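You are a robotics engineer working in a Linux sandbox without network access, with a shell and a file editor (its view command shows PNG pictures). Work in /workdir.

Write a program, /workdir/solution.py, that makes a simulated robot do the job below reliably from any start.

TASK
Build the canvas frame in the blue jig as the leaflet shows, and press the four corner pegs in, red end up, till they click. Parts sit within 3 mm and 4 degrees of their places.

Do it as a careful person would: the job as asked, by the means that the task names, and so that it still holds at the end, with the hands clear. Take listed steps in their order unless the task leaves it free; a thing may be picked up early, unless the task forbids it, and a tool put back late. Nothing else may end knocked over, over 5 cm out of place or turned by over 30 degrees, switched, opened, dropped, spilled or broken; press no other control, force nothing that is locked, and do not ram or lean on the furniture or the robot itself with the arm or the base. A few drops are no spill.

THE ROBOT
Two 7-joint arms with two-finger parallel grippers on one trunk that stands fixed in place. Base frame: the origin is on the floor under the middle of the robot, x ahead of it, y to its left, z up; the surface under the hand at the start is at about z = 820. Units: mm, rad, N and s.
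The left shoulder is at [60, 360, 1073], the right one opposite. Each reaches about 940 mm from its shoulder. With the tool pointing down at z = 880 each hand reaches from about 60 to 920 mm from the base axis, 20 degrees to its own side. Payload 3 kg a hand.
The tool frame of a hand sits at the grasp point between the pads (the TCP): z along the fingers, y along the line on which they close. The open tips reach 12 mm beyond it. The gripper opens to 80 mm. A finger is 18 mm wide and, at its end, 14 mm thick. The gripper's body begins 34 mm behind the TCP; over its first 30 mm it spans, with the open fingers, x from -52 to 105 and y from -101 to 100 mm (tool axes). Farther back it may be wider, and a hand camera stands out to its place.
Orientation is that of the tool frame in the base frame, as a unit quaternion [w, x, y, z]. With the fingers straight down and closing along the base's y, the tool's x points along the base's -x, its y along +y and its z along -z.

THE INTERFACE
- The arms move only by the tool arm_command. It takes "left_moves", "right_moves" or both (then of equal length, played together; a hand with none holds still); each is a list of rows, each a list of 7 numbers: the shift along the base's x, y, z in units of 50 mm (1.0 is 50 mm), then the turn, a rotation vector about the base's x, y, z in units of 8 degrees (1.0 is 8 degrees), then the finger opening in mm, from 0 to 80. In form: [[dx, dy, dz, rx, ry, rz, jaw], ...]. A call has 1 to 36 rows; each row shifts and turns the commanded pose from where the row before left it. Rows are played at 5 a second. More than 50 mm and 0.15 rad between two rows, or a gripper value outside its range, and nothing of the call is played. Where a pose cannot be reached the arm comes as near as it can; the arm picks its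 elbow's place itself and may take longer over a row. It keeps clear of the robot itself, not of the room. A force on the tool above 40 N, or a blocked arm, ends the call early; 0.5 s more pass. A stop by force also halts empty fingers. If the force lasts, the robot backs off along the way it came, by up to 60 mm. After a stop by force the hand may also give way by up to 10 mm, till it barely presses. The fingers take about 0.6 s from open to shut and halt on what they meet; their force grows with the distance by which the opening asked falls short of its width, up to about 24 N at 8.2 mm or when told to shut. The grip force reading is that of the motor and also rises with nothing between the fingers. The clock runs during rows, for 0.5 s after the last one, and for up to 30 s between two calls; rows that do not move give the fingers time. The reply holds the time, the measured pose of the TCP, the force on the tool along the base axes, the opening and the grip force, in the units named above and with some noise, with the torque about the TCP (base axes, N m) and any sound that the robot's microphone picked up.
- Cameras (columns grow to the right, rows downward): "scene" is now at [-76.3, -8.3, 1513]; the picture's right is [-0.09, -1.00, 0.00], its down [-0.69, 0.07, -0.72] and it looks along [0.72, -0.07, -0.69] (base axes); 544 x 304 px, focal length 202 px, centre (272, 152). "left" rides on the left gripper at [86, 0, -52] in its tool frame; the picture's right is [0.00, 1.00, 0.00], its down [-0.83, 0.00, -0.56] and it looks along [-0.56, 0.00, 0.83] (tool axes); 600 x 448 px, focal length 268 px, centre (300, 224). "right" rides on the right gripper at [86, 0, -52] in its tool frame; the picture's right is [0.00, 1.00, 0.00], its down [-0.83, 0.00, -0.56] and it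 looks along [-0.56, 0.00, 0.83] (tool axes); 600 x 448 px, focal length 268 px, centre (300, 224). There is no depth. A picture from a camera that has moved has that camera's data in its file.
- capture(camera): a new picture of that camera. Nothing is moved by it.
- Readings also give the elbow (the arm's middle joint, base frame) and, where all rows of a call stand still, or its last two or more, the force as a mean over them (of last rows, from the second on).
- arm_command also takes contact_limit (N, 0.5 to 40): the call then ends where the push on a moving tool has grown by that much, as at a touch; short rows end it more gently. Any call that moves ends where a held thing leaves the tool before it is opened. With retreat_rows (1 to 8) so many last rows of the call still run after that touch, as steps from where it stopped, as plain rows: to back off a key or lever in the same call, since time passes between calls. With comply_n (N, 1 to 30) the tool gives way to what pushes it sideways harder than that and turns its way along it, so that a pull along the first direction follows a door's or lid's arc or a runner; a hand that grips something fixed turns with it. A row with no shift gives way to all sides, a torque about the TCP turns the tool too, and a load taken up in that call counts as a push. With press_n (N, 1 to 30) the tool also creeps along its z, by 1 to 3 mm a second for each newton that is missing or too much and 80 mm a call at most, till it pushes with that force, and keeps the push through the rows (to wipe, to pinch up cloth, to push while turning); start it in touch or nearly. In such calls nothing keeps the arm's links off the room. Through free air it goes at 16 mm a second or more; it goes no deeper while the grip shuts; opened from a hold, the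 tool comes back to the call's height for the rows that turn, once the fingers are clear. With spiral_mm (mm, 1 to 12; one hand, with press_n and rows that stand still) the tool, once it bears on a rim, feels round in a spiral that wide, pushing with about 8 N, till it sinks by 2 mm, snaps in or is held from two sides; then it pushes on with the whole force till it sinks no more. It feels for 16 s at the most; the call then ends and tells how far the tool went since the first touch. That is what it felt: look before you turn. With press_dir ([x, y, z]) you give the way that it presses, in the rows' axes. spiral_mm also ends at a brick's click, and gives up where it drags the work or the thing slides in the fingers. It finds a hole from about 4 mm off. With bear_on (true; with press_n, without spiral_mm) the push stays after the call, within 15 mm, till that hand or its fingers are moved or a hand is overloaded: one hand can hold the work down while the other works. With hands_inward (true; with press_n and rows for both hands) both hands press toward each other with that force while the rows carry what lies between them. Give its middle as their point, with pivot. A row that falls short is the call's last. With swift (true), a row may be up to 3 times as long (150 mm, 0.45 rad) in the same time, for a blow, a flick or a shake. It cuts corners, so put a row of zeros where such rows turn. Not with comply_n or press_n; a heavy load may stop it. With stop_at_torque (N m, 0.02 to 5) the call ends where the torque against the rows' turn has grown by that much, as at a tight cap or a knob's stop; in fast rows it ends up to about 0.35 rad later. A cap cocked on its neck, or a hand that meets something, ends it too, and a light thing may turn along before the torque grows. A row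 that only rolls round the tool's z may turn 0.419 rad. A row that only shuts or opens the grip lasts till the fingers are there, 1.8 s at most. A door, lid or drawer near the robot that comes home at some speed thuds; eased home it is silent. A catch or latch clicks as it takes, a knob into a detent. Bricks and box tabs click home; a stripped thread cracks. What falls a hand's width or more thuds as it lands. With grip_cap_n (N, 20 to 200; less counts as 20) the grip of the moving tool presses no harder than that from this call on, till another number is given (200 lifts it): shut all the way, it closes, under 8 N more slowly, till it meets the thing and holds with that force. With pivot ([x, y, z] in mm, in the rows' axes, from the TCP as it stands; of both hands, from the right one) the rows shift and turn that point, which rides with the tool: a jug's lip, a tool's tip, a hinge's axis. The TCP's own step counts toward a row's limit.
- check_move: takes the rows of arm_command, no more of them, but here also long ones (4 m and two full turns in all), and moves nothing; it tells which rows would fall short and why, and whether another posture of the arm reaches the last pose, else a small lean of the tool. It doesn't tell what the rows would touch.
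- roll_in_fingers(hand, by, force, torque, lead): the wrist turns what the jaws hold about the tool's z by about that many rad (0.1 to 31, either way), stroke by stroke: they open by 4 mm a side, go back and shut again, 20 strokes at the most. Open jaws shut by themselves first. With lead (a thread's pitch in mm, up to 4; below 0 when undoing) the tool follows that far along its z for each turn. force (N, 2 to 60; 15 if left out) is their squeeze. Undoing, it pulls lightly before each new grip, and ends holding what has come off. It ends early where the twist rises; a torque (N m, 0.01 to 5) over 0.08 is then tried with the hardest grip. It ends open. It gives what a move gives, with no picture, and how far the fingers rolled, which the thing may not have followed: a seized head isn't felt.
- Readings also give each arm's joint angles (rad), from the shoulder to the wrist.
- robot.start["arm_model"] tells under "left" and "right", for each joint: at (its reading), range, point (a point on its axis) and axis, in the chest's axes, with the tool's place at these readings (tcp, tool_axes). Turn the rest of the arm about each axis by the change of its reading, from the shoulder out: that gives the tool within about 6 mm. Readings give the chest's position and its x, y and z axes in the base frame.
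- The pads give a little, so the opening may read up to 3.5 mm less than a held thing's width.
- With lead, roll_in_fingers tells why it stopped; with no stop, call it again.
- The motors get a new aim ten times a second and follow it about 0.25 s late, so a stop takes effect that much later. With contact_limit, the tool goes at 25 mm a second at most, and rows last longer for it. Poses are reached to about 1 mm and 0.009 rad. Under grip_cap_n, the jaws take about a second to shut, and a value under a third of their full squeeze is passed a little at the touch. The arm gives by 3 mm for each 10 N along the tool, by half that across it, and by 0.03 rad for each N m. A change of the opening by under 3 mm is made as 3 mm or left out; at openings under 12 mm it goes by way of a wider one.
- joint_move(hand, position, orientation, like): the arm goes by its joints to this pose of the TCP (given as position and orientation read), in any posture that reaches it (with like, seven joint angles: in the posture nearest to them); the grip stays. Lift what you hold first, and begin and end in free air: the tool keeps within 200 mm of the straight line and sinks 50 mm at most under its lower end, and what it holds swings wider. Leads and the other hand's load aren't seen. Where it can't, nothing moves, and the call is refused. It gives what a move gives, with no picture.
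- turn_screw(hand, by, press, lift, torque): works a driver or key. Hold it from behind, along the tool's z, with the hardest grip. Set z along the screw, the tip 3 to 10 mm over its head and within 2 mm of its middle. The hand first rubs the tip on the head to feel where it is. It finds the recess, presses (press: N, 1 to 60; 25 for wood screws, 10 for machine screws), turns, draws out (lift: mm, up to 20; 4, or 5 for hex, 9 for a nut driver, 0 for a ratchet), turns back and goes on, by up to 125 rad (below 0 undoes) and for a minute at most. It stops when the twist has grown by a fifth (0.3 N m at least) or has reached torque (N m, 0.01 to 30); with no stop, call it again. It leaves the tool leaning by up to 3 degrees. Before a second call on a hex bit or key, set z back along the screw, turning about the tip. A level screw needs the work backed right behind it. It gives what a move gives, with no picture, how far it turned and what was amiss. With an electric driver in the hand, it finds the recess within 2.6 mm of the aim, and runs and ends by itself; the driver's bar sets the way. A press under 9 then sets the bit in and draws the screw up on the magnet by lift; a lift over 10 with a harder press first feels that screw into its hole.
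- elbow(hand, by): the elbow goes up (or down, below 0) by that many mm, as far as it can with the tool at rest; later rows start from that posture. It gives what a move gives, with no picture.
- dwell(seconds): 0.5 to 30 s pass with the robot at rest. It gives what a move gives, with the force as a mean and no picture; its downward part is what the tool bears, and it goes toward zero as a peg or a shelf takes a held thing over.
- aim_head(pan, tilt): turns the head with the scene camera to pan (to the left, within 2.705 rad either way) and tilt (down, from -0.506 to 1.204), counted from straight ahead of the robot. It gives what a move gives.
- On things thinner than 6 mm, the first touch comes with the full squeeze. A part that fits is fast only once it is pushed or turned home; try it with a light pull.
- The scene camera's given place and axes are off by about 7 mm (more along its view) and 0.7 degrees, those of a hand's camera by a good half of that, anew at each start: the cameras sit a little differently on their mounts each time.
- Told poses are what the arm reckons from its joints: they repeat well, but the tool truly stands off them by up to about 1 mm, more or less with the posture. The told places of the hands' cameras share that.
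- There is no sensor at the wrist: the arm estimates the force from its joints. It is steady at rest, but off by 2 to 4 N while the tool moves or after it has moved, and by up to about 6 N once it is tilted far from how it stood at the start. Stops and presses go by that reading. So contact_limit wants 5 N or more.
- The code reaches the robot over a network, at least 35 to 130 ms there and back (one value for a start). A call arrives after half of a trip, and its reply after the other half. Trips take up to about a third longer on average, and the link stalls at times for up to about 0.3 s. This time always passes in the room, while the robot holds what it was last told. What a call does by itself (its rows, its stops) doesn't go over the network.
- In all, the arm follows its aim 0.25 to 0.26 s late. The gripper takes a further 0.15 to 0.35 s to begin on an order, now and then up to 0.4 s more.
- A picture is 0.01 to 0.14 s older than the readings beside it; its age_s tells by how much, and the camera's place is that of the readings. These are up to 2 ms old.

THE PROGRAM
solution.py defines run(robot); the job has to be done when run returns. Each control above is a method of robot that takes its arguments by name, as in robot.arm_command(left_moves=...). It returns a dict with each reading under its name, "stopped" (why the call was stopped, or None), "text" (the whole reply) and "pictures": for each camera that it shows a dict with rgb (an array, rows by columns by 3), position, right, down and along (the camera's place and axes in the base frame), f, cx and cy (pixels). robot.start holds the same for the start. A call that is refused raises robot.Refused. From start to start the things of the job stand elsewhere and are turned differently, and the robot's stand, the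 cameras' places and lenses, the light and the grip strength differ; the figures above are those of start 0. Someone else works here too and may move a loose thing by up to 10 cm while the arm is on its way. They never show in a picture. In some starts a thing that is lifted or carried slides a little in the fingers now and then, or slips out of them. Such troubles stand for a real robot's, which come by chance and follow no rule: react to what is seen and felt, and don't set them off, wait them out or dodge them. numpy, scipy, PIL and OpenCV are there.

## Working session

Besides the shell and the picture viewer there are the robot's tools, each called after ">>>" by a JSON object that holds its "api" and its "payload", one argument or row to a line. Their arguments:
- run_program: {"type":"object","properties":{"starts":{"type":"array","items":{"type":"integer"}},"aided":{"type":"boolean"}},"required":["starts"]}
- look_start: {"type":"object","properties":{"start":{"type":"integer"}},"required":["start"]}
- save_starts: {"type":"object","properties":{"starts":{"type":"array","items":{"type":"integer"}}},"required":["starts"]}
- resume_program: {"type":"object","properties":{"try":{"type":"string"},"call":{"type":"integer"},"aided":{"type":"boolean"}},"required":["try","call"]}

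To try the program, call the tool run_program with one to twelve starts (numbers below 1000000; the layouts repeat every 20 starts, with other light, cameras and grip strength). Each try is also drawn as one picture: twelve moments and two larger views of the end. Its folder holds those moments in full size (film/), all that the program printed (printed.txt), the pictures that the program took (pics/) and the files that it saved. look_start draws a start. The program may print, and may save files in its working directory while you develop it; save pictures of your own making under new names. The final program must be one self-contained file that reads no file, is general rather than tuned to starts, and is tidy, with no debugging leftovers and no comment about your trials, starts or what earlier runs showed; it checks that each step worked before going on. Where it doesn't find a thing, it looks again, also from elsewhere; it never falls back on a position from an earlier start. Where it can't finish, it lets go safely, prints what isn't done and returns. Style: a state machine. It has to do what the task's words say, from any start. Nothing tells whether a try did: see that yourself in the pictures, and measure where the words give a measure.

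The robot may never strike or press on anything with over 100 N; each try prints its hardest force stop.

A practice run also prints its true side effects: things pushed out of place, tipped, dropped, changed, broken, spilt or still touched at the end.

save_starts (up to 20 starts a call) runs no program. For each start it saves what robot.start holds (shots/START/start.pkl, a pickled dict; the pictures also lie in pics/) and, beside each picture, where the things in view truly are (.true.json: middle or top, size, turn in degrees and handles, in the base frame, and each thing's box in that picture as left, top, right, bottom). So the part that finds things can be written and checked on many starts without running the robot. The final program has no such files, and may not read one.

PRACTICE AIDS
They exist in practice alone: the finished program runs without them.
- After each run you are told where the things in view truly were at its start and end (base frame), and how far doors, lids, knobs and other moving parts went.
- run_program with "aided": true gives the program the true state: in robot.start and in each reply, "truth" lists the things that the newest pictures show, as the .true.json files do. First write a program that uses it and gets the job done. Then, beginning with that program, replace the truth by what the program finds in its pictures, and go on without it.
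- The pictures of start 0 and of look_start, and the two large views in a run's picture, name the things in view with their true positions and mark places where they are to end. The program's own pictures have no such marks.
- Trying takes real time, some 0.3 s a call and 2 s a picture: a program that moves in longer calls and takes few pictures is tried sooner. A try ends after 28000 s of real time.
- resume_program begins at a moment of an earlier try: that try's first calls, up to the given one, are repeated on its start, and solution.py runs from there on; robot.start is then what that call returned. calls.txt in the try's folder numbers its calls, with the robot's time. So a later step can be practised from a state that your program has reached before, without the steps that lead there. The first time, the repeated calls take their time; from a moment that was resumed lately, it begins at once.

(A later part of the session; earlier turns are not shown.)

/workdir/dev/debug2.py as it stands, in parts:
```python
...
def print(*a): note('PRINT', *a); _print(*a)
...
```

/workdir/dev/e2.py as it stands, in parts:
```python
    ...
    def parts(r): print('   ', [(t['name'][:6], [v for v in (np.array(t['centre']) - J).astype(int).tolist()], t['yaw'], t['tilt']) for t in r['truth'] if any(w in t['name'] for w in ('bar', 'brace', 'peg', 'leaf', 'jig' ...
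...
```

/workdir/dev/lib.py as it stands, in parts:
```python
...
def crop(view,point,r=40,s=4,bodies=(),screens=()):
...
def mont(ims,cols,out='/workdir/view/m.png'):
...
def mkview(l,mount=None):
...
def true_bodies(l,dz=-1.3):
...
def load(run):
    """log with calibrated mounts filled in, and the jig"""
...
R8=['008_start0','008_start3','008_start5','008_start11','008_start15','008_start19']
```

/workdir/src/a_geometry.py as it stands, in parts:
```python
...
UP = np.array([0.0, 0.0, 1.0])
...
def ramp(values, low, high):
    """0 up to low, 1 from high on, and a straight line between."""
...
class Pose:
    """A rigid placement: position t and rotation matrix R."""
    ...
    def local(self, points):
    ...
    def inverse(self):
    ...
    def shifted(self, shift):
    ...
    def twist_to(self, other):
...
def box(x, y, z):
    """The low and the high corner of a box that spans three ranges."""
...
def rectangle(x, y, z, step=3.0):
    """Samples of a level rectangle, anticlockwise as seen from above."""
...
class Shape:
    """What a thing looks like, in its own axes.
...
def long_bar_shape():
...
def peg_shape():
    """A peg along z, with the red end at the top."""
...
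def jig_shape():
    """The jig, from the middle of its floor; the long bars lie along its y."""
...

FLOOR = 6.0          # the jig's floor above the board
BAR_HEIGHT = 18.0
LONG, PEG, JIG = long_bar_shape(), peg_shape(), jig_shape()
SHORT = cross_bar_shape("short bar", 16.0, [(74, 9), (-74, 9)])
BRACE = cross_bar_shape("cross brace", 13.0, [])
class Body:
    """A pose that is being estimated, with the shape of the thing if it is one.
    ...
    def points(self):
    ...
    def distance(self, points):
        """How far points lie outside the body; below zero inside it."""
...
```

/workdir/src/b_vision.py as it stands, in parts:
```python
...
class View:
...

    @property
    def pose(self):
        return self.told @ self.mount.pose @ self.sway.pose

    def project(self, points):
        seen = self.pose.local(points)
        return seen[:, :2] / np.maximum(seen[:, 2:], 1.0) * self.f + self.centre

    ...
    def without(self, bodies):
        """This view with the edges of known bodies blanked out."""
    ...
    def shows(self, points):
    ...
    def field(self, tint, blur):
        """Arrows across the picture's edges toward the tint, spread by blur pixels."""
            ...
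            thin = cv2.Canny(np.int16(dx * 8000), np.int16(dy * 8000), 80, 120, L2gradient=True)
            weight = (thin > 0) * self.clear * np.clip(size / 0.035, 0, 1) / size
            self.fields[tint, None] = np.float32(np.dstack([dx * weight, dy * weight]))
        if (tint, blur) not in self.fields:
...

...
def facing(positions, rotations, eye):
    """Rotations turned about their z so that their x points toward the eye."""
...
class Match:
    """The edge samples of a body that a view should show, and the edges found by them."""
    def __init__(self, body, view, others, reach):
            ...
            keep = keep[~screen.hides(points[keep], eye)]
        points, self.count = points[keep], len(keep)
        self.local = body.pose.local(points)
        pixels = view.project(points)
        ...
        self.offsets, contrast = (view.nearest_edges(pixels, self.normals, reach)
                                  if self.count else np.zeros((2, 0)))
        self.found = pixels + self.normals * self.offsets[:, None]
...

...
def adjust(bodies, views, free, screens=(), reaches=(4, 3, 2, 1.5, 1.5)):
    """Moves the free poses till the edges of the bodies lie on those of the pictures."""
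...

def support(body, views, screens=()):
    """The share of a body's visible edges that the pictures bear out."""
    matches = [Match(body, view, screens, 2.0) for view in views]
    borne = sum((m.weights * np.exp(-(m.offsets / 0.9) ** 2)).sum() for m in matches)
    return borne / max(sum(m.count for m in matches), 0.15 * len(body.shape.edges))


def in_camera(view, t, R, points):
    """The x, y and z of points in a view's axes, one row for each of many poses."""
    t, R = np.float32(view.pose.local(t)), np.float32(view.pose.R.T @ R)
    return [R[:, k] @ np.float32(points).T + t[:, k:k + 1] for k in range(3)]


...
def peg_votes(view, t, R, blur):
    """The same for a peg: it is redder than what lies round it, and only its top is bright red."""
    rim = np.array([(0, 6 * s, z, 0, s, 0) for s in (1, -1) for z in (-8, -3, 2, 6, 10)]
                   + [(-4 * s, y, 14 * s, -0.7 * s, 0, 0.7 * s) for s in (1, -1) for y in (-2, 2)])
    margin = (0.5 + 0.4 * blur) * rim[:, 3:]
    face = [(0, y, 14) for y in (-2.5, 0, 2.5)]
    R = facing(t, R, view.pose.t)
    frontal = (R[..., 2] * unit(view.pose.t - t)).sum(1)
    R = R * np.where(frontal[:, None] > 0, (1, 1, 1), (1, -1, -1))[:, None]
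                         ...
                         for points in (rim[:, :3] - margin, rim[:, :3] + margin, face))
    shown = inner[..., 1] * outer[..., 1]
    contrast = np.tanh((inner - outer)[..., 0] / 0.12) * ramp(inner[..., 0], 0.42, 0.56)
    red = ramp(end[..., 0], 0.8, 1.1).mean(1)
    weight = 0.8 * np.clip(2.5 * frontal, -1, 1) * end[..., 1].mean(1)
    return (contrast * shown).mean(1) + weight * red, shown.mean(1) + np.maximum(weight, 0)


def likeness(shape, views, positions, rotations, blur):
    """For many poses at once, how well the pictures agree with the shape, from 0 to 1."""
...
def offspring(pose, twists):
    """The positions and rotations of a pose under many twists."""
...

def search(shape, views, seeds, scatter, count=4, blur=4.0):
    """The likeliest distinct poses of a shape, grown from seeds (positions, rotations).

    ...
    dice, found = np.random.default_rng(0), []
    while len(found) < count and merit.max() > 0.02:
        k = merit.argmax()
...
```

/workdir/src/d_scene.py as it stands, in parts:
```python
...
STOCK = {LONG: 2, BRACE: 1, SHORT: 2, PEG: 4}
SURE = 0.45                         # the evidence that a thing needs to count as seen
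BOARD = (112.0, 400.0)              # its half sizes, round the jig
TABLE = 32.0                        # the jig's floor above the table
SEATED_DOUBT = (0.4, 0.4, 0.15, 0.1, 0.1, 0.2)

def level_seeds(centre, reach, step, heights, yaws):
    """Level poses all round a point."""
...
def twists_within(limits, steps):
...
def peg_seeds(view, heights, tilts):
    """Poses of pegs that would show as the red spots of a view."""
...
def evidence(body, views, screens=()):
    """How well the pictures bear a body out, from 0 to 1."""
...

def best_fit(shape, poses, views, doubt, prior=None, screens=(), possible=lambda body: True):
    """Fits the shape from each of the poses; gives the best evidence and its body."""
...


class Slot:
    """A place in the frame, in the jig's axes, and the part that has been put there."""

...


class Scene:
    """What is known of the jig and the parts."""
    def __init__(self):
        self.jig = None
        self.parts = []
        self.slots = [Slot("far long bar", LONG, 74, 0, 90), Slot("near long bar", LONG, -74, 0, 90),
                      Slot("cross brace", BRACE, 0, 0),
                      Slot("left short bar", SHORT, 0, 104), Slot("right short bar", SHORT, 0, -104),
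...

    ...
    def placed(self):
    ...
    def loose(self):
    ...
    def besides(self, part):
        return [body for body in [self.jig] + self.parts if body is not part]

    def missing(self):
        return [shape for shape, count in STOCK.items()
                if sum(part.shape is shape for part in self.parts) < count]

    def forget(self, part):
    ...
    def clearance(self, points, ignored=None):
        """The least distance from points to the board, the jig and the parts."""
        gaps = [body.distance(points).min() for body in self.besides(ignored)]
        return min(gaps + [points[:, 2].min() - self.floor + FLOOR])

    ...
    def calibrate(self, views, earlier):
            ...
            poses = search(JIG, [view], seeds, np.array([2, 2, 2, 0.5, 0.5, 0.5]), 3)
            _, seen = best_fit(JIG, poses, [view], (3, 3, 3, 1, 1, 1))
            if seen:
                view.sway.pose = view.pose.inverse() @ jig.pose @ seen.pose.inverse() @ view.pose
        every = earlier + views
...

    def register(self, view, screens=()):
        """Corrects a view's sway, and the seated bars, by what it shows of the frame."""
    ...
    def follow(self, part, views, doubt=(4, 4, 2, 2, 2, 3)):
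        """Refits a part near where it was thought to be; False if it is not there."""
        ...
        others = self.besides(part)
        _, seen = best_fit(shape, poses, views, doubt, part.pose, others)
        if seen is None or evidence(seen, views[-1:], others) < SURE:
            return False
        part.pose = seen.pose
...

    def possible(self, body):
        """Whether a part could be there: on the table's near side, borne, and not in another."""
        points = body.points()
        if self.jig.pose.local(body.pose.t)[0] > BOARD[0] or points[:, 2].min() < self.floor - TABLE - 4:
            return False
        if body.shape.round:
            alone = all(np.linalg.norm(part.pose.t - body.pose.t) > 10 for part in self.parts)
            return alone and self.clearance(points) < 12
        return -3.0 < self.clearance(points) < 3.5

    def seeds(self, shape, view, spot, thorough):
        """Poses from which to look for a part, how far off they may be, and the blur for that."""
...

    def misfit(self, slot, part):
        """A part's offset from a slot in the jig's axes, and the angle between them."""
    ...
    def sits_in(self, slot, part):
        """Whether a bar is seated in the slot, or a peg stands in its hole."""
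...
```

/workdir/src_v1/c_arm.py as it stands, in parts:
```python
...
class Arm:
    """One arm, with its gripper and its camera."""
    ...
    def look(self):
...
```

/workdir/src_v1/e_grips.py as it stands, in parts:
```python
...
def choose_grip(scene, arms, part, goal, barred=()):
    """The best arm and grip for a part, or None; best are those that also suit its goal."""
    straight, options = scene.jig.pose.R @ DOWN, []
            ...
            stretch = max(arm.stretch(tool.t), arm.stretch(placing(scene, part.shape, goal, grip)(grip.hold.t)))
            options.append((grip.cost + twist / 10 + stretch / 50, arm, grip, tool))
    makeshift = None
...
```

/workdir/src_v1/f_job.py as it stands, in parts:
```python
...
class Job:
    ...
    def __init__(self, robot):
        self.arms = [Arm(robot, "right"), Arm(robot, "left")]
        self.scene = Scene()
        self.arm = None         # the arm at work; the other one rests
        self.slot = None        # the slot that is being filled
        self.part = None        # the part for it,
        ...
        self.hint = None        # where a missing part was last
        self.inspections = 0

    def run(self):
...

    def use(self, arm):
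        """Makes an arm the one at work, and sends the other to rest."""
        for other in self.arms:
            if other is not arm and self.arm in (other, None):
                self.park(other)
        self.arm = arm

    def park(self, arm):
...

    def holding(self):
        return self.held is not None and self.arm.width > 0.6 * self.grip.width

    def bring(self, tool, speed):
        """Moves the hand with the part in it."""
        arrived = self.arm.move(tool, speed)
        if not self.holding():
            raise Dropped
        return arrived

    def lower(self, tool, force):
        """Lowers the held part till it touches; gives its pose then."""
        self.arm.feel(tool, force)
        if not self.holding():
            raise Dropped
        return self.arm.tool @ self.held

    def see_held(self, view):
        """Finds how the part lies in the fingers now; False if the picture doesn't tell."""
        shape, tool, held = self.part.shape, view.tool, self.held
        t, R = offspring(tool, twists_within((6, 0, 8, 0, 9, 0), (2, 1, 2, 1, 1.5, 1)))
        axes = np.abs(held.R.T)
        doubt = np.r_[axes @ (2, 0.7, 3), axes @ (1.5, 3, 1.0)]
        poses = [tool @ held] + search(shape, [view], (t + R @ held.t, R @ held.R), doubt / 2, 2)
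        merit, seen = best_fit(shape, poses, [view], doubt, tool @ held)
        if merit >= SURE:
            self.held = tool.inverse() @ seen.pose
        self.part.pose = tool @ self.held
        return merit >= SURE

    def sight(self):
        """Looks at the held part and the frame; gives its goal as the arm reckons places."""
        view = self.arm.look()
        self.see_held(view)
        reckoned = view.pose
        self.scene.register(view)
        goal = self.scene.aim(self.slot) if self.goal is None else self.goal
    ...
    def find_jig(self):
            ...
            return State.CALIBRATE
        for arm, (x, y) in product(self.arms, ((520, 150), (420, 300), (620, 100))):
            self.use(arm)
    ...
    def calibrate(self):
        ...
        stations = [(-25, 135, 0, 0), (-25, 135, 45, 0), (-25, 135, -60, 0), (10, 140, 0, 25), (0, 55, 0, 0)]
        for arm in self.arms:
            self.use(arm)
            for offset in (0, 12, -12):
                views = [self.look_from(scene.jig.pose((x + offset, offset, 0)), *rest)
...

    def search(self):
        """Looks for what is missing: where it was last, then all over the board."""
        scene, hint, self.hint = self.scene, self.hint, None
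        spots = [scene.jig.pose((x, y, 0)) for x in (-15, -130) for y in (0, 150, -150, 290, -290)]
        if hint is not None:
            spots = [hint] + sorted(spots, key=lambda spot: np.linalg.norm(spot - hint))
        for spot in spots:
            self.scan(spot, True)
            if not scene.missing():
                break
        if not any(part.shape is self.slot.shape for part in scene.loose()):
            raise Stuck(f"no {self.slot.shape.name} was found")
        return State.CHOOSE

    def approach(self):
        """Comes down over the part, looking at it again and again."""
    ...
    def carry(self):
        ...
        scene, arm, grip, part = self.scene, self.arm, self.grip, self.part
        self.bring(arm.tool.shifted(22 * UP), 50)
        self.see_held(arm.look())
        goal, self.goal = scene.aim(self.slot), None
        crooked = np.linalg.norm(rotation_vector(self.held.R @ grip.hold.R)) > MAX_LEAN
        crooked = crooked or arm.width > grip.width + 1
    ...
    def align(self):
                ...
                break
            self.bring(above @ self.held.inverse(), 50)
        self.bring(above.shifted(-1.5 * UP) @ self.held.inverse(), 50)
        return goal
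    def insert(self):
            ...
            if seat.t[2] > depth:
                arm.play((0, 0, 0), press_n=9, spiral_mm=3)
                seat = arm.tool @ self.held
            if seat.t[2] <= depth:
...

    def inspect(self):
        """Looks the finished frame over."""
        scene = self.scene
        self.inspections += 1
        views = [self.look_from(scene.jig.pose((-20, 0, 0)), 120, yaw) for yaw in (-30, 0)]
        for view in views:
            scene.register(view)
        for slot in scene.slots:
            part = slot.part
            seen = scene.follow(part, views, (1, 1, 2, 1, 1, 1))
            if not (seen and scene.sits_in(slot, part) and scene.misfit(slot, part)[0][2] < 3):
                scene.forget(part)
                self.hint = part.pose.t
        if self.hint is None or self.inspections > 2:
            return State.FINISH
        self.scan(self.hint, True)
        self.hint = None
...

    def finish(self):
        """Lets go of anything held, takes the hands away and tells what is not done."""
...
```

```bash
cd /workdir; python3 - <<'E'
p='/workdir/src/b_vision.py'; s=open(p).read()
s=s.replace('''    """The same for a peg: it is redder than what lies round it, and only its top is bright red."""''','''    """The same for a peg: it is redder than what lies round it, and only its top is bright red.

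    The lower part of an upright peg doesn't count, as it may stand in a hole.
    """''')
s=s.replace('''    R = facing(t, R, view.pose.t)
    frontal''','''    upright = R[:, 2:, 2] > 0.9
    R = facing(t, R, view.pose.t)
    frontal''')
s=s.replace('''    shown = inner[..., 1] * outer[..., 1]
''','''    shown = inner[..., 1] * outer[..., 1] * ~(upright & (rim[:, 2] < 0))
''')
open(p,'w').write(s)

p='/workdir/src/d_scene.py'; s=open(p).read()
i=s.index('def best_fit('); j=s.index('class Slot')
s=s[:i]+'''def fits(shape, poses, views, doubt, prior=None, screens=()):
    """Fits the shape from each of the poses; gives merits and bodies, the best first."""
    found = []
    for pose in poses:
        body = Body(shape, prior or pose, doubt)
        body.pose = pose
        adjust([body], views, [body], screens, reaches=(4, 2.5, 1.5, 1.5))
        surprise = np.linalg.norm(body.prior.twist_to(body.pose) / body.doubt)
        found.append((evidence(body, views, screens) - 0.01 * surprise, body))
    return sorted(found, key=lambda fit: -fit[0])


'''+s[j:]
s=s.replace('''            _, seen = best_fit(JIG, poses, [view], (3, 3, 3, 1, 1, 1))
            if seen:
''','''            for _, seen in fits(JIG, poses, [view], (3, 3, 3, 1, 1, 1))[:1]:
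''')
s=s.replace('''        _, seen = best_fit(shape, poses, views, doubt, part.pose, others)
        if seen is None or evidence(seen, views[-1:], others) < SURE:
''','''        _, seen = fits(shape, poses, views, doubt, part.pose, others)[0]
        if evidence(seen, views[-1:], others) < SURE:
''')
i=s.index('    def seeds('); j=s.index('    def misfit(')
s=s[:i]+'''    def candidates(self, shape, views, spot, thorough):
        """Poses round a spot in which a shape may lie; thorough also tries tilted ones."""
        if shape.round:
            heights = self.floor + np.arange(-TABLE + 5, 55, 3)
            t, R = peg_seeds(views[-1], heights, (90, 50) if thorough else (0,))
            near = np.linalg.norm((t - spot)[:, :2], axis=1) < 200
            lean = 10 if thorough else 2
            return search(shape, views, (t[near], R[near]), np.array([2, 2, 2, lean, lean, 0]), 10, 3.0)
        heights = self.floor + 9 + np.array([-FLOOR, 0, 6, 12, 19] if thorough else [-FLOOR])
        seeds = level_seeds(spot, (130, 150), 5, heights, np.arange(-90, 90, 4))
        scatter = np.array([3, 3, 4, 10, 4, 2] if thorough else [3, 3, 1, 0, 0, 2])
        return search(shape, views, seeds, scatter, 20 if thorough else 10)

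    def discover(self, views, spot, thorough):
        """Looks round a spot for missing parts; True if it found some."""
        known, found = self.besides(None), []
        views = [view.without(known) for view in views]
        for shape in self.missing():
            poses = self.candidates(shape, views, spot, thorough)
            found += fits(shape, poses, views, (4, 4, 4, 5, 5, 4), None, known)
        for merit, body in sorted(found, key=lambda fit: -fit[0]):
            if merit >= VERY_SURE and body.shape in self.missing() and self.possible(body):
                self.parts.append(body)
        return len(self.besides(None)) > len(known)

    def take_stock(self, views, spot, thorough):
        """Checks on the loose parts that the views show, and looks there for missing ones."""
        for part in self.loose():
            near = np.linalg.norm((part.pose.t - spot)[:2]) < 160
            shown = min(view.shows(part.points()).mean() for view in views)
            if near and shown > 0.6 and not self.follow(part, views):
                self.forget(part)
        for hard in [False, True][:1 + thorough]:
            while self.discover(views, spot, hard):
                pass

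'''+s[j:]
s=s.replace('''SURE = 0.45                         # the evidence that a thing needs to count as seen
''','''SURE = 0.45                         # the evidence for a thing where it was expected,
VERY_SURE = 0.6                     # and where it was not
''')
s=s.replace("while len(found) < count and merit.max() > 0.02","XX")
open(p,'w').write(s)
p='/workdir/src/b_vision.py'; s=open(p).read()
s=s.replace("while len(found) < count and merit.max() > 0.02","while len(found) < count and (merit > 0.02).any()")
open(p,'w').write(s)
E
cat > dev/d1.py <<'E'
exec(open('/workdir/dev/lib.py').read())
_f=fits; NOW=[]
def fits(*a,**k):
    r=_f(*a,**k); NOW.extend(r); return r
def trial(name,L,jig,idx,spot,known=lambda b:False,modes=(False,True),extra=()):
    sc=Scene(); sc.jig=jig; views=[mkview(L[i]) for i in idx]; T=true_bodies(L[idx[-1]])
    sc.parts=[b for b in T if known(b)]+list(extra)
    out=[]; t0=time.time()
    def desc(m,b):
        d=min([np.linalg.norm(t.pose.t-b.pose.t) for t in T if t.shape is b.shape]+[99])
        return f"{b.shape.name[:2]}{m:.2f}"+(f"({d:.1f})" if d<5 else "X"+(str(jig.pose.local(b.pose.t).round().astype(int)) if m>.45 else ''))
    for hard in modes:
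        while True:
            NOW.clear(); ok=sc.discover(views,jig.pose(spot),hard)
            out+=[desc(m,b) for m,b in NOW if b in sc.parts]
            if not ok:
                rest=sorted([(m,b) for m,b in NOW if sc.possible(b)],key=lambda x:-x[0])
                out.append('/'+(desc(*rest[0]) if rest else '')+' |'); break
    print(name,idx,' '.join(out),f'{time.time()-t0:.0f}s',flush=True)
    return sc,views
if __name__=='__main__':
  for r in R8:
    L,jig=load(r)
    trial(r,L,jig,(12,13),(-15,265,0),modes=(False,)); trial(r,L,jig,(28,29),(-15,-265,0),modes=(False,))
  L,jig=load('009_start4')
  trial('009',L,jig,(7,8),(-15,-265,0)); trial('009',L,jig,(14,15),(-15,265,0))
  for i in range(42,64,2):
    c=jig.pose.local(L[i+1]['tool'][0]); trial('009',L,jig,(i,i+1),c*[1,1,0],known=lambda b:abs(b.pose.t[0]-645)<3 and b.shape is LONG)
E
python3 dev/d1.py
```

```text
008_start0 (12, 13) lo0.84(1.5) lo0.82(1.6) pe0.86(1.5) pe0.84(2.3) pe0.83(1.9) pe0.80(2.9) /sh0.20X | 7s
008_start0 (28, 29) sh0.91(1.6) sh0.89(2.2) /cr0.26X | 7s
008_start3 (12, 13) lo0.83(1.0) lo0.81(0.9) pe0.84(2.8) pe0.83(0.9) pe0.82(3.4) pe0.81(3.0) /sh0.14X | 6s
008_start3 (28, 29) cr0.91(0.8) sh0.92(0.4) sh0.91(1.0) /lo0.05X | 6s
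008_start5 (12, 13) lo0.83(1.2) lo0.82(1.1) pe0.84(2.6) pe0.83(2.5) pe0.82(2.9) pe0.81(1.5) /cr0.19X | 7s
008_start5 (28, 29) cr0.86(0.8) sh0.93(0.6) sh0.91(1.0) /lo0.12X | 6s
008_start11 (12, 13) lo0.90(0.6) lo0.85(0.8) pe0.85(3.6) pe0.85(3.5) pe0.84(3.7) pe0.84(3.3) /cr0.25X | 6s
008_start11 (28, 29) cr0.85(1.4) sh0.90(0.9) sh0.81(1.5) /lo0.06X | 6s
008_start15 (12, 13) lo0.87(1.1) lo0.86(1.1) pe0.86(2.4) pe0.86(2.7) pe0.85(2.5) pe0.85(2.4) /sh0.17X | 6s
008_start15 (28, 29) cr0.85(2.4) sh0.89(2.0) sh0.82(2.5) /lo0.14X | 6s
008_start19 (12, 13) lo0.89(1.0) lo0.84(1.1) pe0.87(3.6) pe0.87(0.8) pe0.87(3.6) pe0.86(4.0) /sh0.37X | 6s
008_start19 (28, 29) sh0.92(1.4) sh0.90(1.3) /cr0.21X | 7s
009 (7, 8) sh0.91(0.7) sh0.88(0.6) /cr0.22X | /pe0.30X | 19s
009 (14, 15) lo0.90(0.6) lo0.87(0.4) pe0.86(2.6) pe0.85(2.4) pe0.84(2.3) pe0.82(1.9) /sh0.16X | /cr0.18X | 17s
009 (42, 43) lo0.82(0.7) /cr0.24X | /cr0.15X | 16s
009 (44, 45) lo0.84(0.7) /cr0.22X | /sh0.53X[-110   99   29] | 16s
009 (46, 47) lo0.76(0.7) pe0.79X[ 76 185  12] /sh0.34X | /cr0.26X | 17s
009 (48, 49) lo0.81(1.6) cr0.89(0.3) sh0.80(0.4) /sh0.22X | sh0.74X[-109  -41   27] /pe0.30X | 12s
009 (50, 51) lo0.84(0.5) pe0.71X[ 74 188  13] pe0.61X[ 63 236  19] /pe0.17X | sh0.63X[-109   38   26] /cr0.36X | 33s
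009 (52, 53) lo0.85(1.1) sh0.85(0.7) /sh0.21X | cr0.84(3.0) /sh0.17X | 24s
009 (54, 55) pe0.86(0.4) pe0.85(3.2) pe0.84(1.5) pe0.80X[ 75 340  12] /cr0.29X | lo0.76(0.7) /cr0.15X | 36s
009 (56, 57) cr0.87(0.6) sh0.88(0.8) sh0.86(0.6) /lo0.23X | /pe0.24X | 14s
009 (58, 59) sh0.87(0.9) sh0.87(0.6) /cr0.13X | cr0.89(0.8) /lo0.28X | 25s
009 (60, 61) pe0.78(4.1) pe0.77X[-41 453  -6] pe0.73X[-47 456 -21] pe0.68X[ 69 343  16] /cr0.15X | /cr0.39X | 24s
009 (62, 63) pe0.87(2.4) pe0.87(1.3) pe0.85(2.2) pe0.84(2.0) /lo0.12X | /cr0.33X | 26s
```

```bash
cd /workdir; cat > dev/d2.py <<'E'
__name__='x'; exec(open('/workdir/dev/d1.py').read())
ims=[]
for r,idx in [('008_start0',(28,29)),('009_start4',(7,8))]:
    L,jig=load(r); views=[mkview(L[i]) for i in idx]; T=true_bodies(L[idx[1]])
    b=[t for t in T if t.shape is BRACE][0]; known=[jig]+[t for t in T if t.shape is SHORT]
    vs=[v.without(known) for v in views]
    print('true likeness',[likeness(BRACE,vs,b.pose.t[None],b.pose.R[None],bl) for bl in (1.5,4)],fits(BRACE,[b.pose],vs,(4,4,4,5,5,4))[0][0])
    sc=Scene(); sc.jig=jig; sc.parts=known[1:]
    for p in sc.candidates(BRACE,vs,jig.pose((-15,-265,0)),False): print(jig.pose.local(p.t),round(p.yaw),likeness(BRACE,vs,p.t[None],p.R[None],1.5))
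    for v in vs:
        f=v.field(BRACE.tint,1.5); ims.append(np.ascontiguousarray(np.uint8(np.dstack([f[...,0]*127+128,f[...,1]*127+128,f[...,2]*128]))[::-1,::-1]))
L,jig=load('008_start11')
for i in (12,16,17):
    v=mkview(L[i]); b=[t for t in true_bodies(L[i],-0.8) if t.shape is PEG and v.shows(t.points()).all()][0]
    ims.append(crop(v,b.pose.t+5*UP,28,8,[b]))
mont(ims,4)
E
python3 dev/d2.py
```

```text
true likeness [array([0.78]), array([0.67])] 0.8792054242858783
[   9.28 -232.54    1.73] 2 [0.5]
[  12.4  -300.6     2.13] 4 [0.43]
[   9.38 -232.42    2.07] 2 [0.5]
[   9.51 -300.34    6.06] 0 [0.43]
[ -19.47 -232.52    1.6 ] 0 [0.47]
[ -18.03 -300.8     1.18] 4 [0.38]
[ -57.44 -305.1     0.54] 3 [0.39]
[ -58.79 -304.82    2.8 ] 3 [0.39]
[ -29.88 -233.25    4.16] 0 [0.45]
[  28.2  -300.85    7.76] -1 [0.38]
true likeness [array([0.76]), array([0.6])] 0.894858263812974
[  -8.38 -231.65   -0.67] 0 [0.49]
[   0.81 -302.34    0.21] 2 [0.41]
[ -56.68 -304.15   -0.26] 1 [0.41]
[ -25.31 -303.36   -0.13] 2 [0.39]
[  17.94 -299.55    1.93] 4 [0.42]
[ -82.44 -304.81    0.78] 1 [0.38]
[  -8.15 -300.8     0.35] 4 [0.4]
[ -27.95 -232.76    3.6 ] 0 [0.46]
[  16.15 -232.39    2.59] 0 [0.5]
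[ -65.59 -304.36    0.92] 1 [0.4]
```

View /workdir/view/m.png

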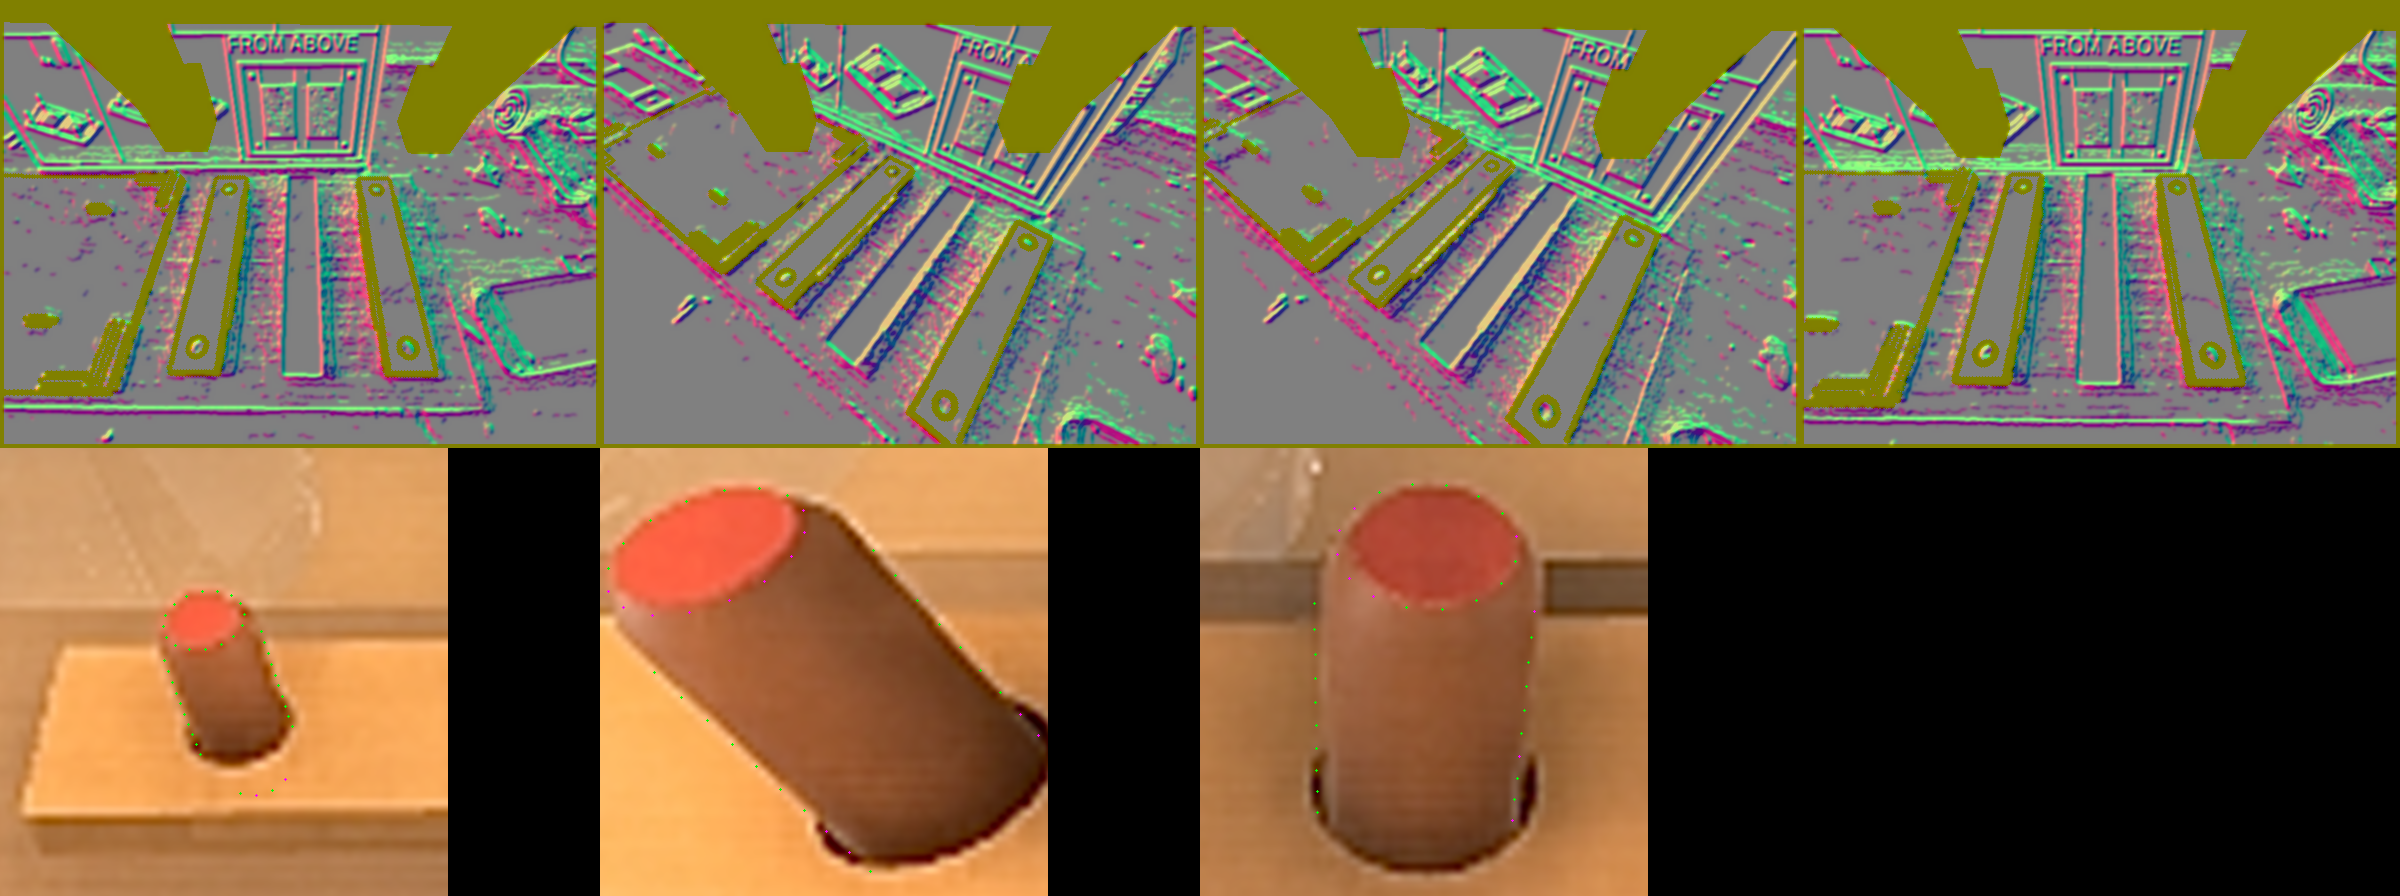

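```bash
cd /workdir; python3 - <<'E'
p='/workdir/src/b_vision.py'; s=open(p).read()
s=s.replace('''            weight = (thin > 0) * self.clear * np.clip(size / 0.035, 0, 1) / size
''','''            sharp = ramp(size - cv2.GaussianBlur(size, (0, 0), 3), 0.003, 0.015)
            weight = (thin > 0) * self.clear * sharp / size
''')
s=s.replace('''    face = [(0, y, 14) for y in (-2.5, 0, 2.5)]
''','''    face = [(0, -2.5, 14), (0, 0, 14), (0, 2.5, 14), (6, 0, 6), (6, 0, 2)]
''')
s=s.replace('''    red = ramp(end[..., 0], 0.8, 1.1).mean(1)
    weight = 0.8 * np.clip(2.5 * frontal, -1, 1) * end[..., 1].mean(1)
    return (contrast * shown).mean(1) + weight * red, shown.mean(1) + np.maximum(weight, 0)
''','''    top, flank = (part.mean(1) for part in np.split(ramp(end[..., 0], 0.8, 1.1), [3], axis=1))
    weight = 0.8 * np.clip(2.5 * frontal, -1, 1) * end[:, :3, 1].mean(1)
    votes = (contrast * shown).mean(1) + weight * top - flank
    return votes, shown.mean(1) + np.maximum(weight, 0)
''')
s=s.replace('''        points, self.count = points[keep], len(keep)
''','''        points, self.kept = points[keep], keep
''')
s=s.replace("if self.count else","if len(keep) else")
i=s.index('def support('); j=s.index('def in_camera(')
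s=s[:i]+'''def support(body, views, screens=()):
    """The share of the visible edges that the pictures bear out, both lengthwise and across."""
    matches = [Match(body, view, screens, 2.0) for view in views]
    borne = np.concatenate([m.weights * np.exp(-(m.offsets / 0.9) ** 2) for m in matches])
    kept = np.concatenate([m.kept for m in matches])
    lengthwise = np.abs(body.shape.edges[:, 3]) > 0.999
    shares = [borne[kind[kept]].sum() / max(kind[kept].sum(), 0.08 * kind.sum())
              for kind in (lengthwise, ~lengthwise)]
    return np.sqrt(shares[0] * shares[1])


'''+s[j:]
open(p,'w').write(s)

p='/workdir/src/a_geometry.py'; s=open(p).read()
s=s.replace('''FLOOR = 6.0          # the jig's floor above the board
BAR_HEIGHT = 18.0
LONG, PEG, JIG = long_bar_shape(), peg_shape(), jig_shape()
''','''def board_shape():
    """The board on which the jig and the parts are laid out, in the jig's axes."""
    top = ((-112, 112), (-400, 400))
    edges = [rectangle(*top, -FLOOR), rectangle(*top, -FLOOR - 10)]
    return Shape("board", [box(*top, (-TABLE, -FLOOR))], edges, edges, (0.4, 0.6, 0.0))


FLOOR = 6.0          # the jig's floor above the board
TABLE = 32.0         # and above the table
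LONG, PEG, JIG, BOARD = long_bar_shape(), peg_shape(), jig_shape(), board_shape()
''')
open(p,'w').write(s)
p='/workdir/src/d_scene.py'; s=open(p).read()
s=s.replace("BOARD = (112.0, 400.0)              # its half sizes, round the jig\nTABLE = 32.0                        # the jig's floor above the table\n","")
s=s.replace("return [body for body in [self.jig] + self.parts if body is not part]","return [self.jig, Body(BOARD, self.jig.pose)] + [p for p in self.parts if p is not part]")
s=s.replace('''        """The least distance from points to the board, the jig and the parts."""''','''        """The least distance from points to the table, the board, the jig and the parts."""''')
s=s.replace("points[:, 2].min() - self.floor + FLOOR])","points[:, 2].min() - self.floor + TABLE])")
i=s.index('    def possible('); j=s.index('    def candidates(')
s=s[:i]+'''    def possible(self, body):
        """Whether a part could be there: not behind the board, borne, and not inside another."""
        if self.jig.pose.local(body.pose.t)[0] > BOARD.half[0]:
            return False
        gap = self.clearance(body.points())
        if body.shape.round and body.pose.tilt < 25:
            return gap < 12 and all(np.linalg.norm(p.pose.t - body.pose.t) > 10 for p in self.parts)
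        return -3.5 < gap < (10 if body.shape.round else 3.5)

'''+s[j:]
open(p,'w').write(s)
E
python3 dev/d1.py
```

```text
008_start0 (12, 13) lo0.83(1.5) lo0.81(1.6) pe0.84(1.0) pe0.84(1.3) pe0.83(0.9) pe0.82(0.9) / | 7s
008_start0 (28, 29) cr0.81(2.0) sh0.90(1.7) sh0.87(2.3) /lo0.16X | 6s
008_start3 (12, 13) lo0.82(1.0) lo0.80(0.9) pe0.80(1.8) pe0.79(1.0) pe0.73(2.8) pe0.72(0.9) /cr0.19X | 6s
008_start3 (28, 29) cr0.88(0.8) sh0.90(1.0) sh0.90(0.4) /lo0.15X | 6s
008_start5 (12, 13) lo0.82(1.2) lo0.82(1.1) pe0.81(1.3) pe0.80(1.5) pe0.80(1.0) pe0.80(2.5) / | 6s
008_start5 (28, 29) cr0.86(0.8) sh0.92(0.6) sh0.91(1.0) /lo0.19X | 5s
008_start11 (12, 13) lo0.90(0.6) lo0.85(0.8) pe0.83(2.2) pe0.83(3.9) pe0.80(4.3) pe0.80(3.7) / | 6s
008_start11 (28, 29) cr0.83(1.4) sh0.87(0.9) sh0.81(1.6) /lo0.07X | 5s
008_start15 (12, 13) lo0.87(1.1) lo0.86(1.1) pe0.84(2.6) pe0.84(2.0) pe0.84(1.4) pe0.83(2.1) / | 6s
008_start15 (28, 29) cr0.83(2.4) sh0.86(2.0) sh0.80(2.5) /lo0.17X | 6s
008_start19 (12, 13) lo0.88(1.0) lo0.84(1.1) pe0.86(1.0) pe0.86(4.0) pe0.85(3.8) pe0.80(0.8) /sh0.52X[ 79 259   2] | 6s
008_start19 (28, 29) cr0.90(1.4) sh0.91(1.4) sh0.90(1.3) /lo0.16X | 7s
009 (7, 8) cr0.88(0.4) sh0.90(0.7) sh0.88(0.6) /lo0.18X | /lo0.29X | 15s
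009 (14, 15) lo0.90(0.6) lo0.87(0.5) pe0.84(1.0) pe0.83(0.6) pe0.75(0.7) pe0.72(1.7) /sh0.25X | /sh0.45X | 18s
009 (42, 43) lo0.80(0.7) /sh0.17X | /cr0.21X | 17s
009 (44, 45) lo0.82(0.7) /pe0.14X | /sh0.20X | 19s
009 (46, 47) lo0.76(0.7) pe0.67X[ 76 185  12] /sh0.26X | /cr0.37X | 18s
009 (48, 49) lo0.79(1.9) cr0.89(0.4) sh0.83(0.5) /pe0.03X | /sh0.05X | 12s
009 (50, 51) lo0.82(0.6) /pe0.56X[ 73 188  13] | /sh0.10X | 19s
009 (52, 53) cr0.84(1.1) sh0.85(0.7) lo0.85(1.1) /sh0.21X | /sh0.28X | 16s
009 (54, 55) pe0.79(3.5) pe0.78(1.1) pe0.76(1.6) /lo0.42X | lo0.76(1.4) /cr0.57X[ 74 272   1] | 37s
009 (56, 57) cr0.86(0.6) sh0.88(0.8) sh0.86(0.6) /lo0.14X | /lo0.17X | 14s
009 (58, 59) cr0.86(0.8) sh0.87(0.9) sh0.87(0.6) /lo0.09X | /lo0.15X | 15s
009 (60, 61) pe0.84X[ 75 242  10] pe0.76X[-46 457 -25] pe0.73X[-52 452 -14] pe0.63X[ 75 293  12] /sh0.25X | /lo0.21X | 33s
009 (62, 63) pe0.85(1.2) pe0.83(0.5) pe0.81(2.3) pe0.77(0.3) /sh0.18X | /cr0.58X[ 73 277   1] | 25s
```

```bash
cd /workdir; cat > dev/d2.py <<'E'
__name__='x'; exec(open('/workdir/dev/d1.py').read())
L,jig=load('009_start4'); i=60
c=jig.pose.local(L[i+1]['tool'][0]); print(c)
sc,views=trial('009',L,jig,(i,i+1),c*[1,1,0],known=lambda b:abs(b.pose.t[0]-645)<3 and b.shape is LONG,modes=(False,))
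ims=[crop(v,b.pose.t,30,6,[b]) for v in views for b in sc.parts if b.shape is PEG]
print([(round(b.pose.tilt),evidence(b,views[:1]),evidence(b,views[1:])) for b in sc.parts])
mont(ims,4)
E
python3 dev/d2.py
```

```text
[-129.45  290.11  150.04]
009 (60, 61) pe0.84X[ 75 242  10] pe0.76X[-46 457 -25] pe0.73X[-52 452 -14] pe0.63X[ 75 293  12] /sh0.25X | 12s
[(0, np.float64(0.7176056265526986), np.float64(0.5913917381439339)), (2, np.float64(0.8533966655451928), np.float64(0.8403926095986152)), (5, np.float64(0.7708526009541845), np.float64(0.7610271280187879)), (8, np.float64(0.7381231593729215), np.float64(0.7460331237478471)), (6, np.float64(0.12655612396761118), np.float64(0.7691996863884599))]
```

View /workdir/view/m.png

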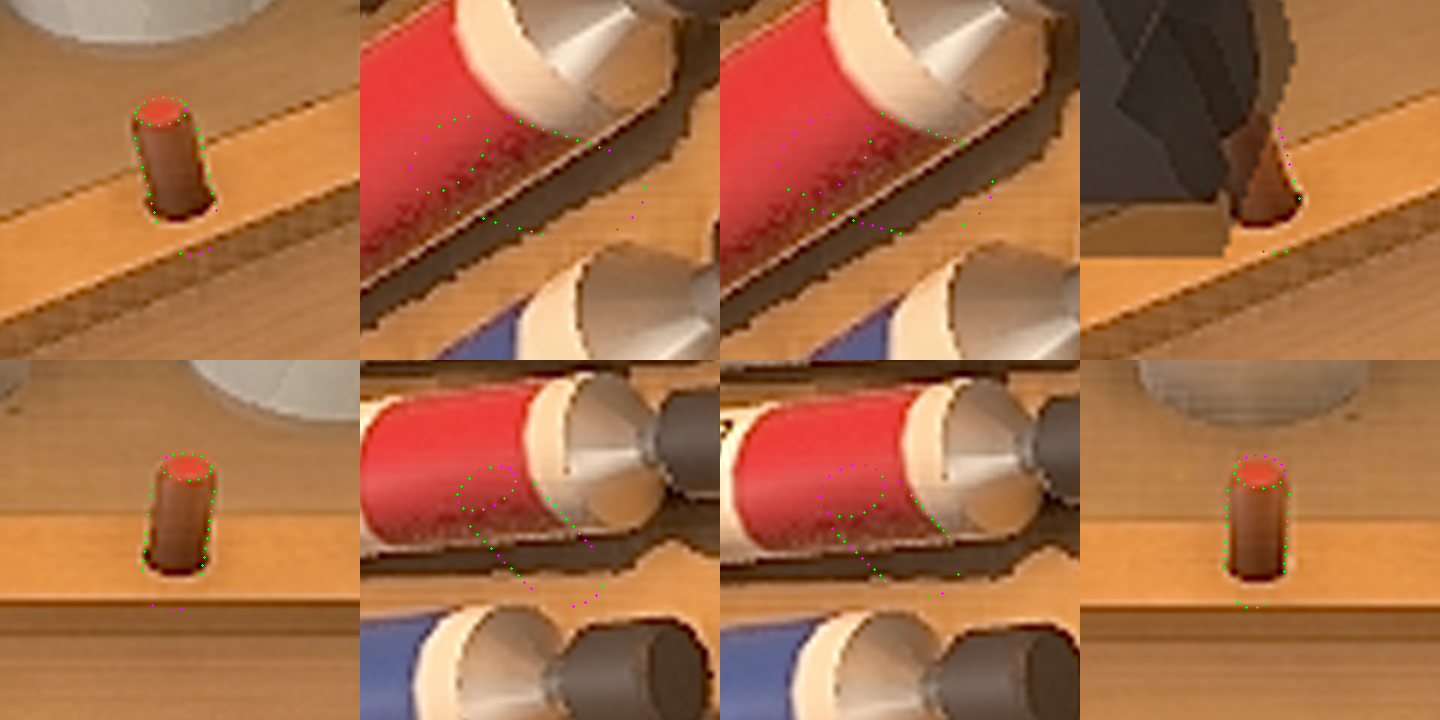

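```bash
cd /workdir; python3 - <<'E'
p='/workdir/src/b_vision.py'; s=open(p).read()
s=s.replace('''    votes = (contrast * shown).mean(1) + weight * top - flank
''','''    stray = flank + 2 * ramp(outer[..., 0], 0.8, 1.1).mean(1)
    votes = (contrast * shown).mean(1) + weight * top - stray
''')
s=s.replace("lengthwise = np.abs(body.shape.edges[:, 3]) > 0.999","lengthwise = np.abs(body.shape.edges[:, 3 + body.shape.half.argmax()]) > 0.999")
open(p,'w').write(s)

p='/workdir/src/d_scene.py'; s=open(p).read()
s=s.replace("def fits(shape, poses, views, doubt, prior=None, screens=()):","def fits(shape, poses, views, doubt, prior=None, screens=(), judge=evidence):")
s=s.replace("found.append((evidence(body, views, screens) - 0.01 * surprise, body))","found.append((judge(body, views, screens) - 0.01 * surprise, body))")
s=s.replace("VERY_SURE = 0.6 ","VERY_SURE = 0.62")
s=s.replace('''        return -3.5 < gap < (10 if body.shape.round else 3.5)
''','''        swallowed = any(body.distance(part.points()).min() < -4 for part in self.loose())
        return -3.5 < gap < (10 if body.shape.round else 3.5) and not swallowed
''')
s=s.replace('''        self.parts = []
''','''        self.parts = []
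        self.stock = dict(STOCK)
''')
s=s.replace('''    def missing(self):
        return [shape for shape, count in STOCK.items()
                if sum(part.shape is shape for part in self.parts) < count]
''','''    def count(self, shape):
        return sum(part.shape is shape for part in self.parts)

    def missing(self):
        return [shape for shape, count in self.stock.items() if self.count(shape) < count]
''')
open(p,'w').write(s)

p='/workdir/src/e_grips.py'; s=open(p).read()
s=s.replace('''    """The best arm and grip for a part, or None; best are those that also suit its goal."""''','''    """The best arm and grip for a part, or None.

    Best are those that also suit its goal; the first arm has a slight preference.
    """''')
s=s.replace("options.append((grip.cost + twist / 10 + stretch / 50, arm, grip, tool))","cost = grip.cost + twist / 10 + stretch / 50 + 3 * (arm is not arms[0])\n            options.append((cost, arm, grip, tool))")
open(p,'w').write(s)

p='/workdir/src/f_job.py'; s=open(p).read()
s=s.replace('''        for other in self.arms:
            if other is not arm and self.arm in (other, None):
                self.park(other)
        self.arm = arm
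''','''        if arm is not self.arm:
            self.park(self.arm)
            self.arms.reverse()
''')
s=s.replace('''        self.arms = [Arm(robot, "right"), Arm(robot, "left")]
''','''        self.arms = [Arm(robot, "left"), Arm(robot, "right")]
''')
s=s.replace('''        self.arm = None         # the arm at work; the other one rests
''','')
s=s.replace('''    def use(self, arm):''','''    @property
    def arm(self):
        """The arm at work; the other one rests."""
        return self.arms[0]

    def use(self, arm):''')
s=s.replace("for arm, (x, y) in product(self.arms, ((520","for arm, (x, y) in product(self.arms[::-1], ((520")
s=s.replace('''        for arm in self.arms:
            self.use(arm)
            for offset''','''        for arm in self.arms[::-1]:
            self.use(arm)
            for offset''')
i=s.index('    def holding('); j=s.index('    def sight(')
s=s[:i]+'''    def holding(self):
        lost = "left the tool" in (self.arm.reading["stopped"] or "")
        return self.held is not None and not lost and self.arm.width > 0.6 * self.grip.width

    def held_pose(self):
        """Where the part in the fingers is, if it is still there."""
        if not self.holding():
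            raise Dropped
        return self.arm.tool @ self.held

    def bring(self, tool, speed, **options):
        """Moves the hand with the part in it."""
        self.arm.move(tool, speed, **options)
        return self.held_pose()

    def lower(self, tool, force):
        """Lowers the held part till it touches."""
        self.arm.feel(tool, force)
        return self.held_pose()

    def see_held(self, view):
        """Finds how the part lies in the fingers now; False if the picture doesn't tell."""
        tool, held, axes = view.tool, self.held, np.abs(self.held.R.T)
        doubt = np.r_[axes @ (2, 0.4, 3), axes @ (1.0, 3, 0.7)]
        for limits in ((3, 0, 3, 0, 3, 0), (12, 0, 9, 0, 9, 0)):
            slides = offspring(tool, twists_within(limits, (3, 1, 3, 1, 4.5, 1)))
            poses = [Pose(t, R) @ held for t, R in zip(*slides)]
            merit, seen = fits(self.part.shape, poses, [view], doubt, tool @ held, judge=support)[0]
            if merit >= VERY_SURE:
                break
        if merit >= SURE:
            self.held = tool.inverse() @ seen.pose
        self.part.pose = tool @ self.held
        return merit >= SURE

'''+s[j:]
i=s.index('    def search('); j=s.index('    def approach(')
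s=s[:i]+'''    def search(self):
        """Looks for what is missing: where it was last, then all over the board."""
        scene, hint, self.hint = self.scene, self.hint, None
        spots = [scene.jig.pose((x, y, 0)) for x in (-15, -130) for y in (0, 150, -150, 290, -290)]
        if hint is not None:
            spots = [hint] + sorted(spots, key=lambda spot: np.linalg.norm(spot - hint))
        for spot in spots:
            self.scan(spot, True)
            if not scene.missing():
                break
        if not any(part.shape is self.slot.shape for part in scene.parts if part not in scene.placed()):
            raise Stuck(f"no {self.slot.shape.name} was found")
        return State.CHOOSE

'''+s[j:]
s=s.replace('''        self.bring(arm.tool.shifted(22 * UP), 50)
        self.see_held(arm.look())
        goal, self.goal''','''        self.bring(arm.tool.shifted(22 * UP), 50)
        if not self.see_held(arm.look()) and self.slot.tries < MAX_TRIES / 2:
            return State.SET_DOWN
        goal, self.goal''')
s=s.replace("            self.bring(above @ self.held.inverse(), 50)\n        self.bring(above.shifted(-1.5 * UP) @ self.held.inverse(), 50)",
"            self.bring(above @ self.held.inverse(), 25, contact_limit=10)\n        self.bring(above.shifted(-1.5 * UP) @ self.held.inverse(), 25, contact_limit=10)")
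s=s.replace('''                arm.play((0, 0, 0), press_n=9, spiral_mm=3)
                seat = arm.tool @ self.held''','''                arm.play((0, 0, 0), press_n=9, spiral_mm=3)
                seat = self.held_pose()''')
i=s.index('    def inspect('); j=s.index('    def finish(')
s=s[:i]+'''    def inspect(self):
        """Looks the finished frame over; a peg that stands too high is pressed again."""
        scene = self.scene
        views = [self.look_from(scene.jig.pose((-20, 0, 0)), 120, yaw) for yaw in (-30, 0)]
        for view in views:
            scene.register(view)
        for slot in scene.slots:
            if slot.shape.round:
                seen = scene.follow(slot.part, views, (0.5, 0.5, 3, 1, 1, 1))
                slot.done = not seen or scene.misfit(slot, slot.part)[0][2] < 3
            else:
                slot.done = scene.sits_in(slot, slot.part)
        again = any(slot.shape.round and not slot.done for slot in scene.slots)
        return State.CHOOSE if again else State.FINISH

'''+s[j:]
s=s.replace("        self.inspections = 0\n","")
open(p,'w').write(s)

p='/workdir/src/d_scene.py'; s=open(p).read()
s=s.replace("        self.stock = dict(STOCK)\n","").replace("self.stock.items()","STOCK.items()")
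open(p,'w').write(s)

p='/workdir/dev/debug2.py'; s=open(p).read() if False else open('/workdir/dev/debug2.py').read()
print(s[:200])
E
cat dev/debug.py | tail -5; echo; head -3 dev/debug2.py
```

```text
def _rel(job, p): return np.round(p - (job.scene.jig.pose.t if job.scene.jig else 0), 1)
def _true(job, shape=None, near=None):
    key = {'long bar': 'long', 'short bar': 'short', 'cross brace': 'bra
    v = _look(self); v.index = len(_LOG)
    _LOG.append(dict(hand=self.side, pic=_NOW['pic'], tool=(v.tool.t, v.tool.R), opening=v.opening, truth=_NOW['truth'], t=_NOW['t'], call=_NOW['n'], tag=_NOW.get('state', ''), mount=(self.mount.pose.t, self.mount.pose.R)))
    return v
Arm.look = _spy_look
def _save(): pickle.dump(_LOG, open('log.pkl', 'wb'))

def _rel(job, p): return np.round(p - (job.scene.jig.pose.t if job.scene.jig else 0), 1)
def _true(job, shape=None, near=None):
    key = {'long bar': 'long', 'short bar': 'short', 'cross brace': 'brace', 'peg': 'peg'}
```

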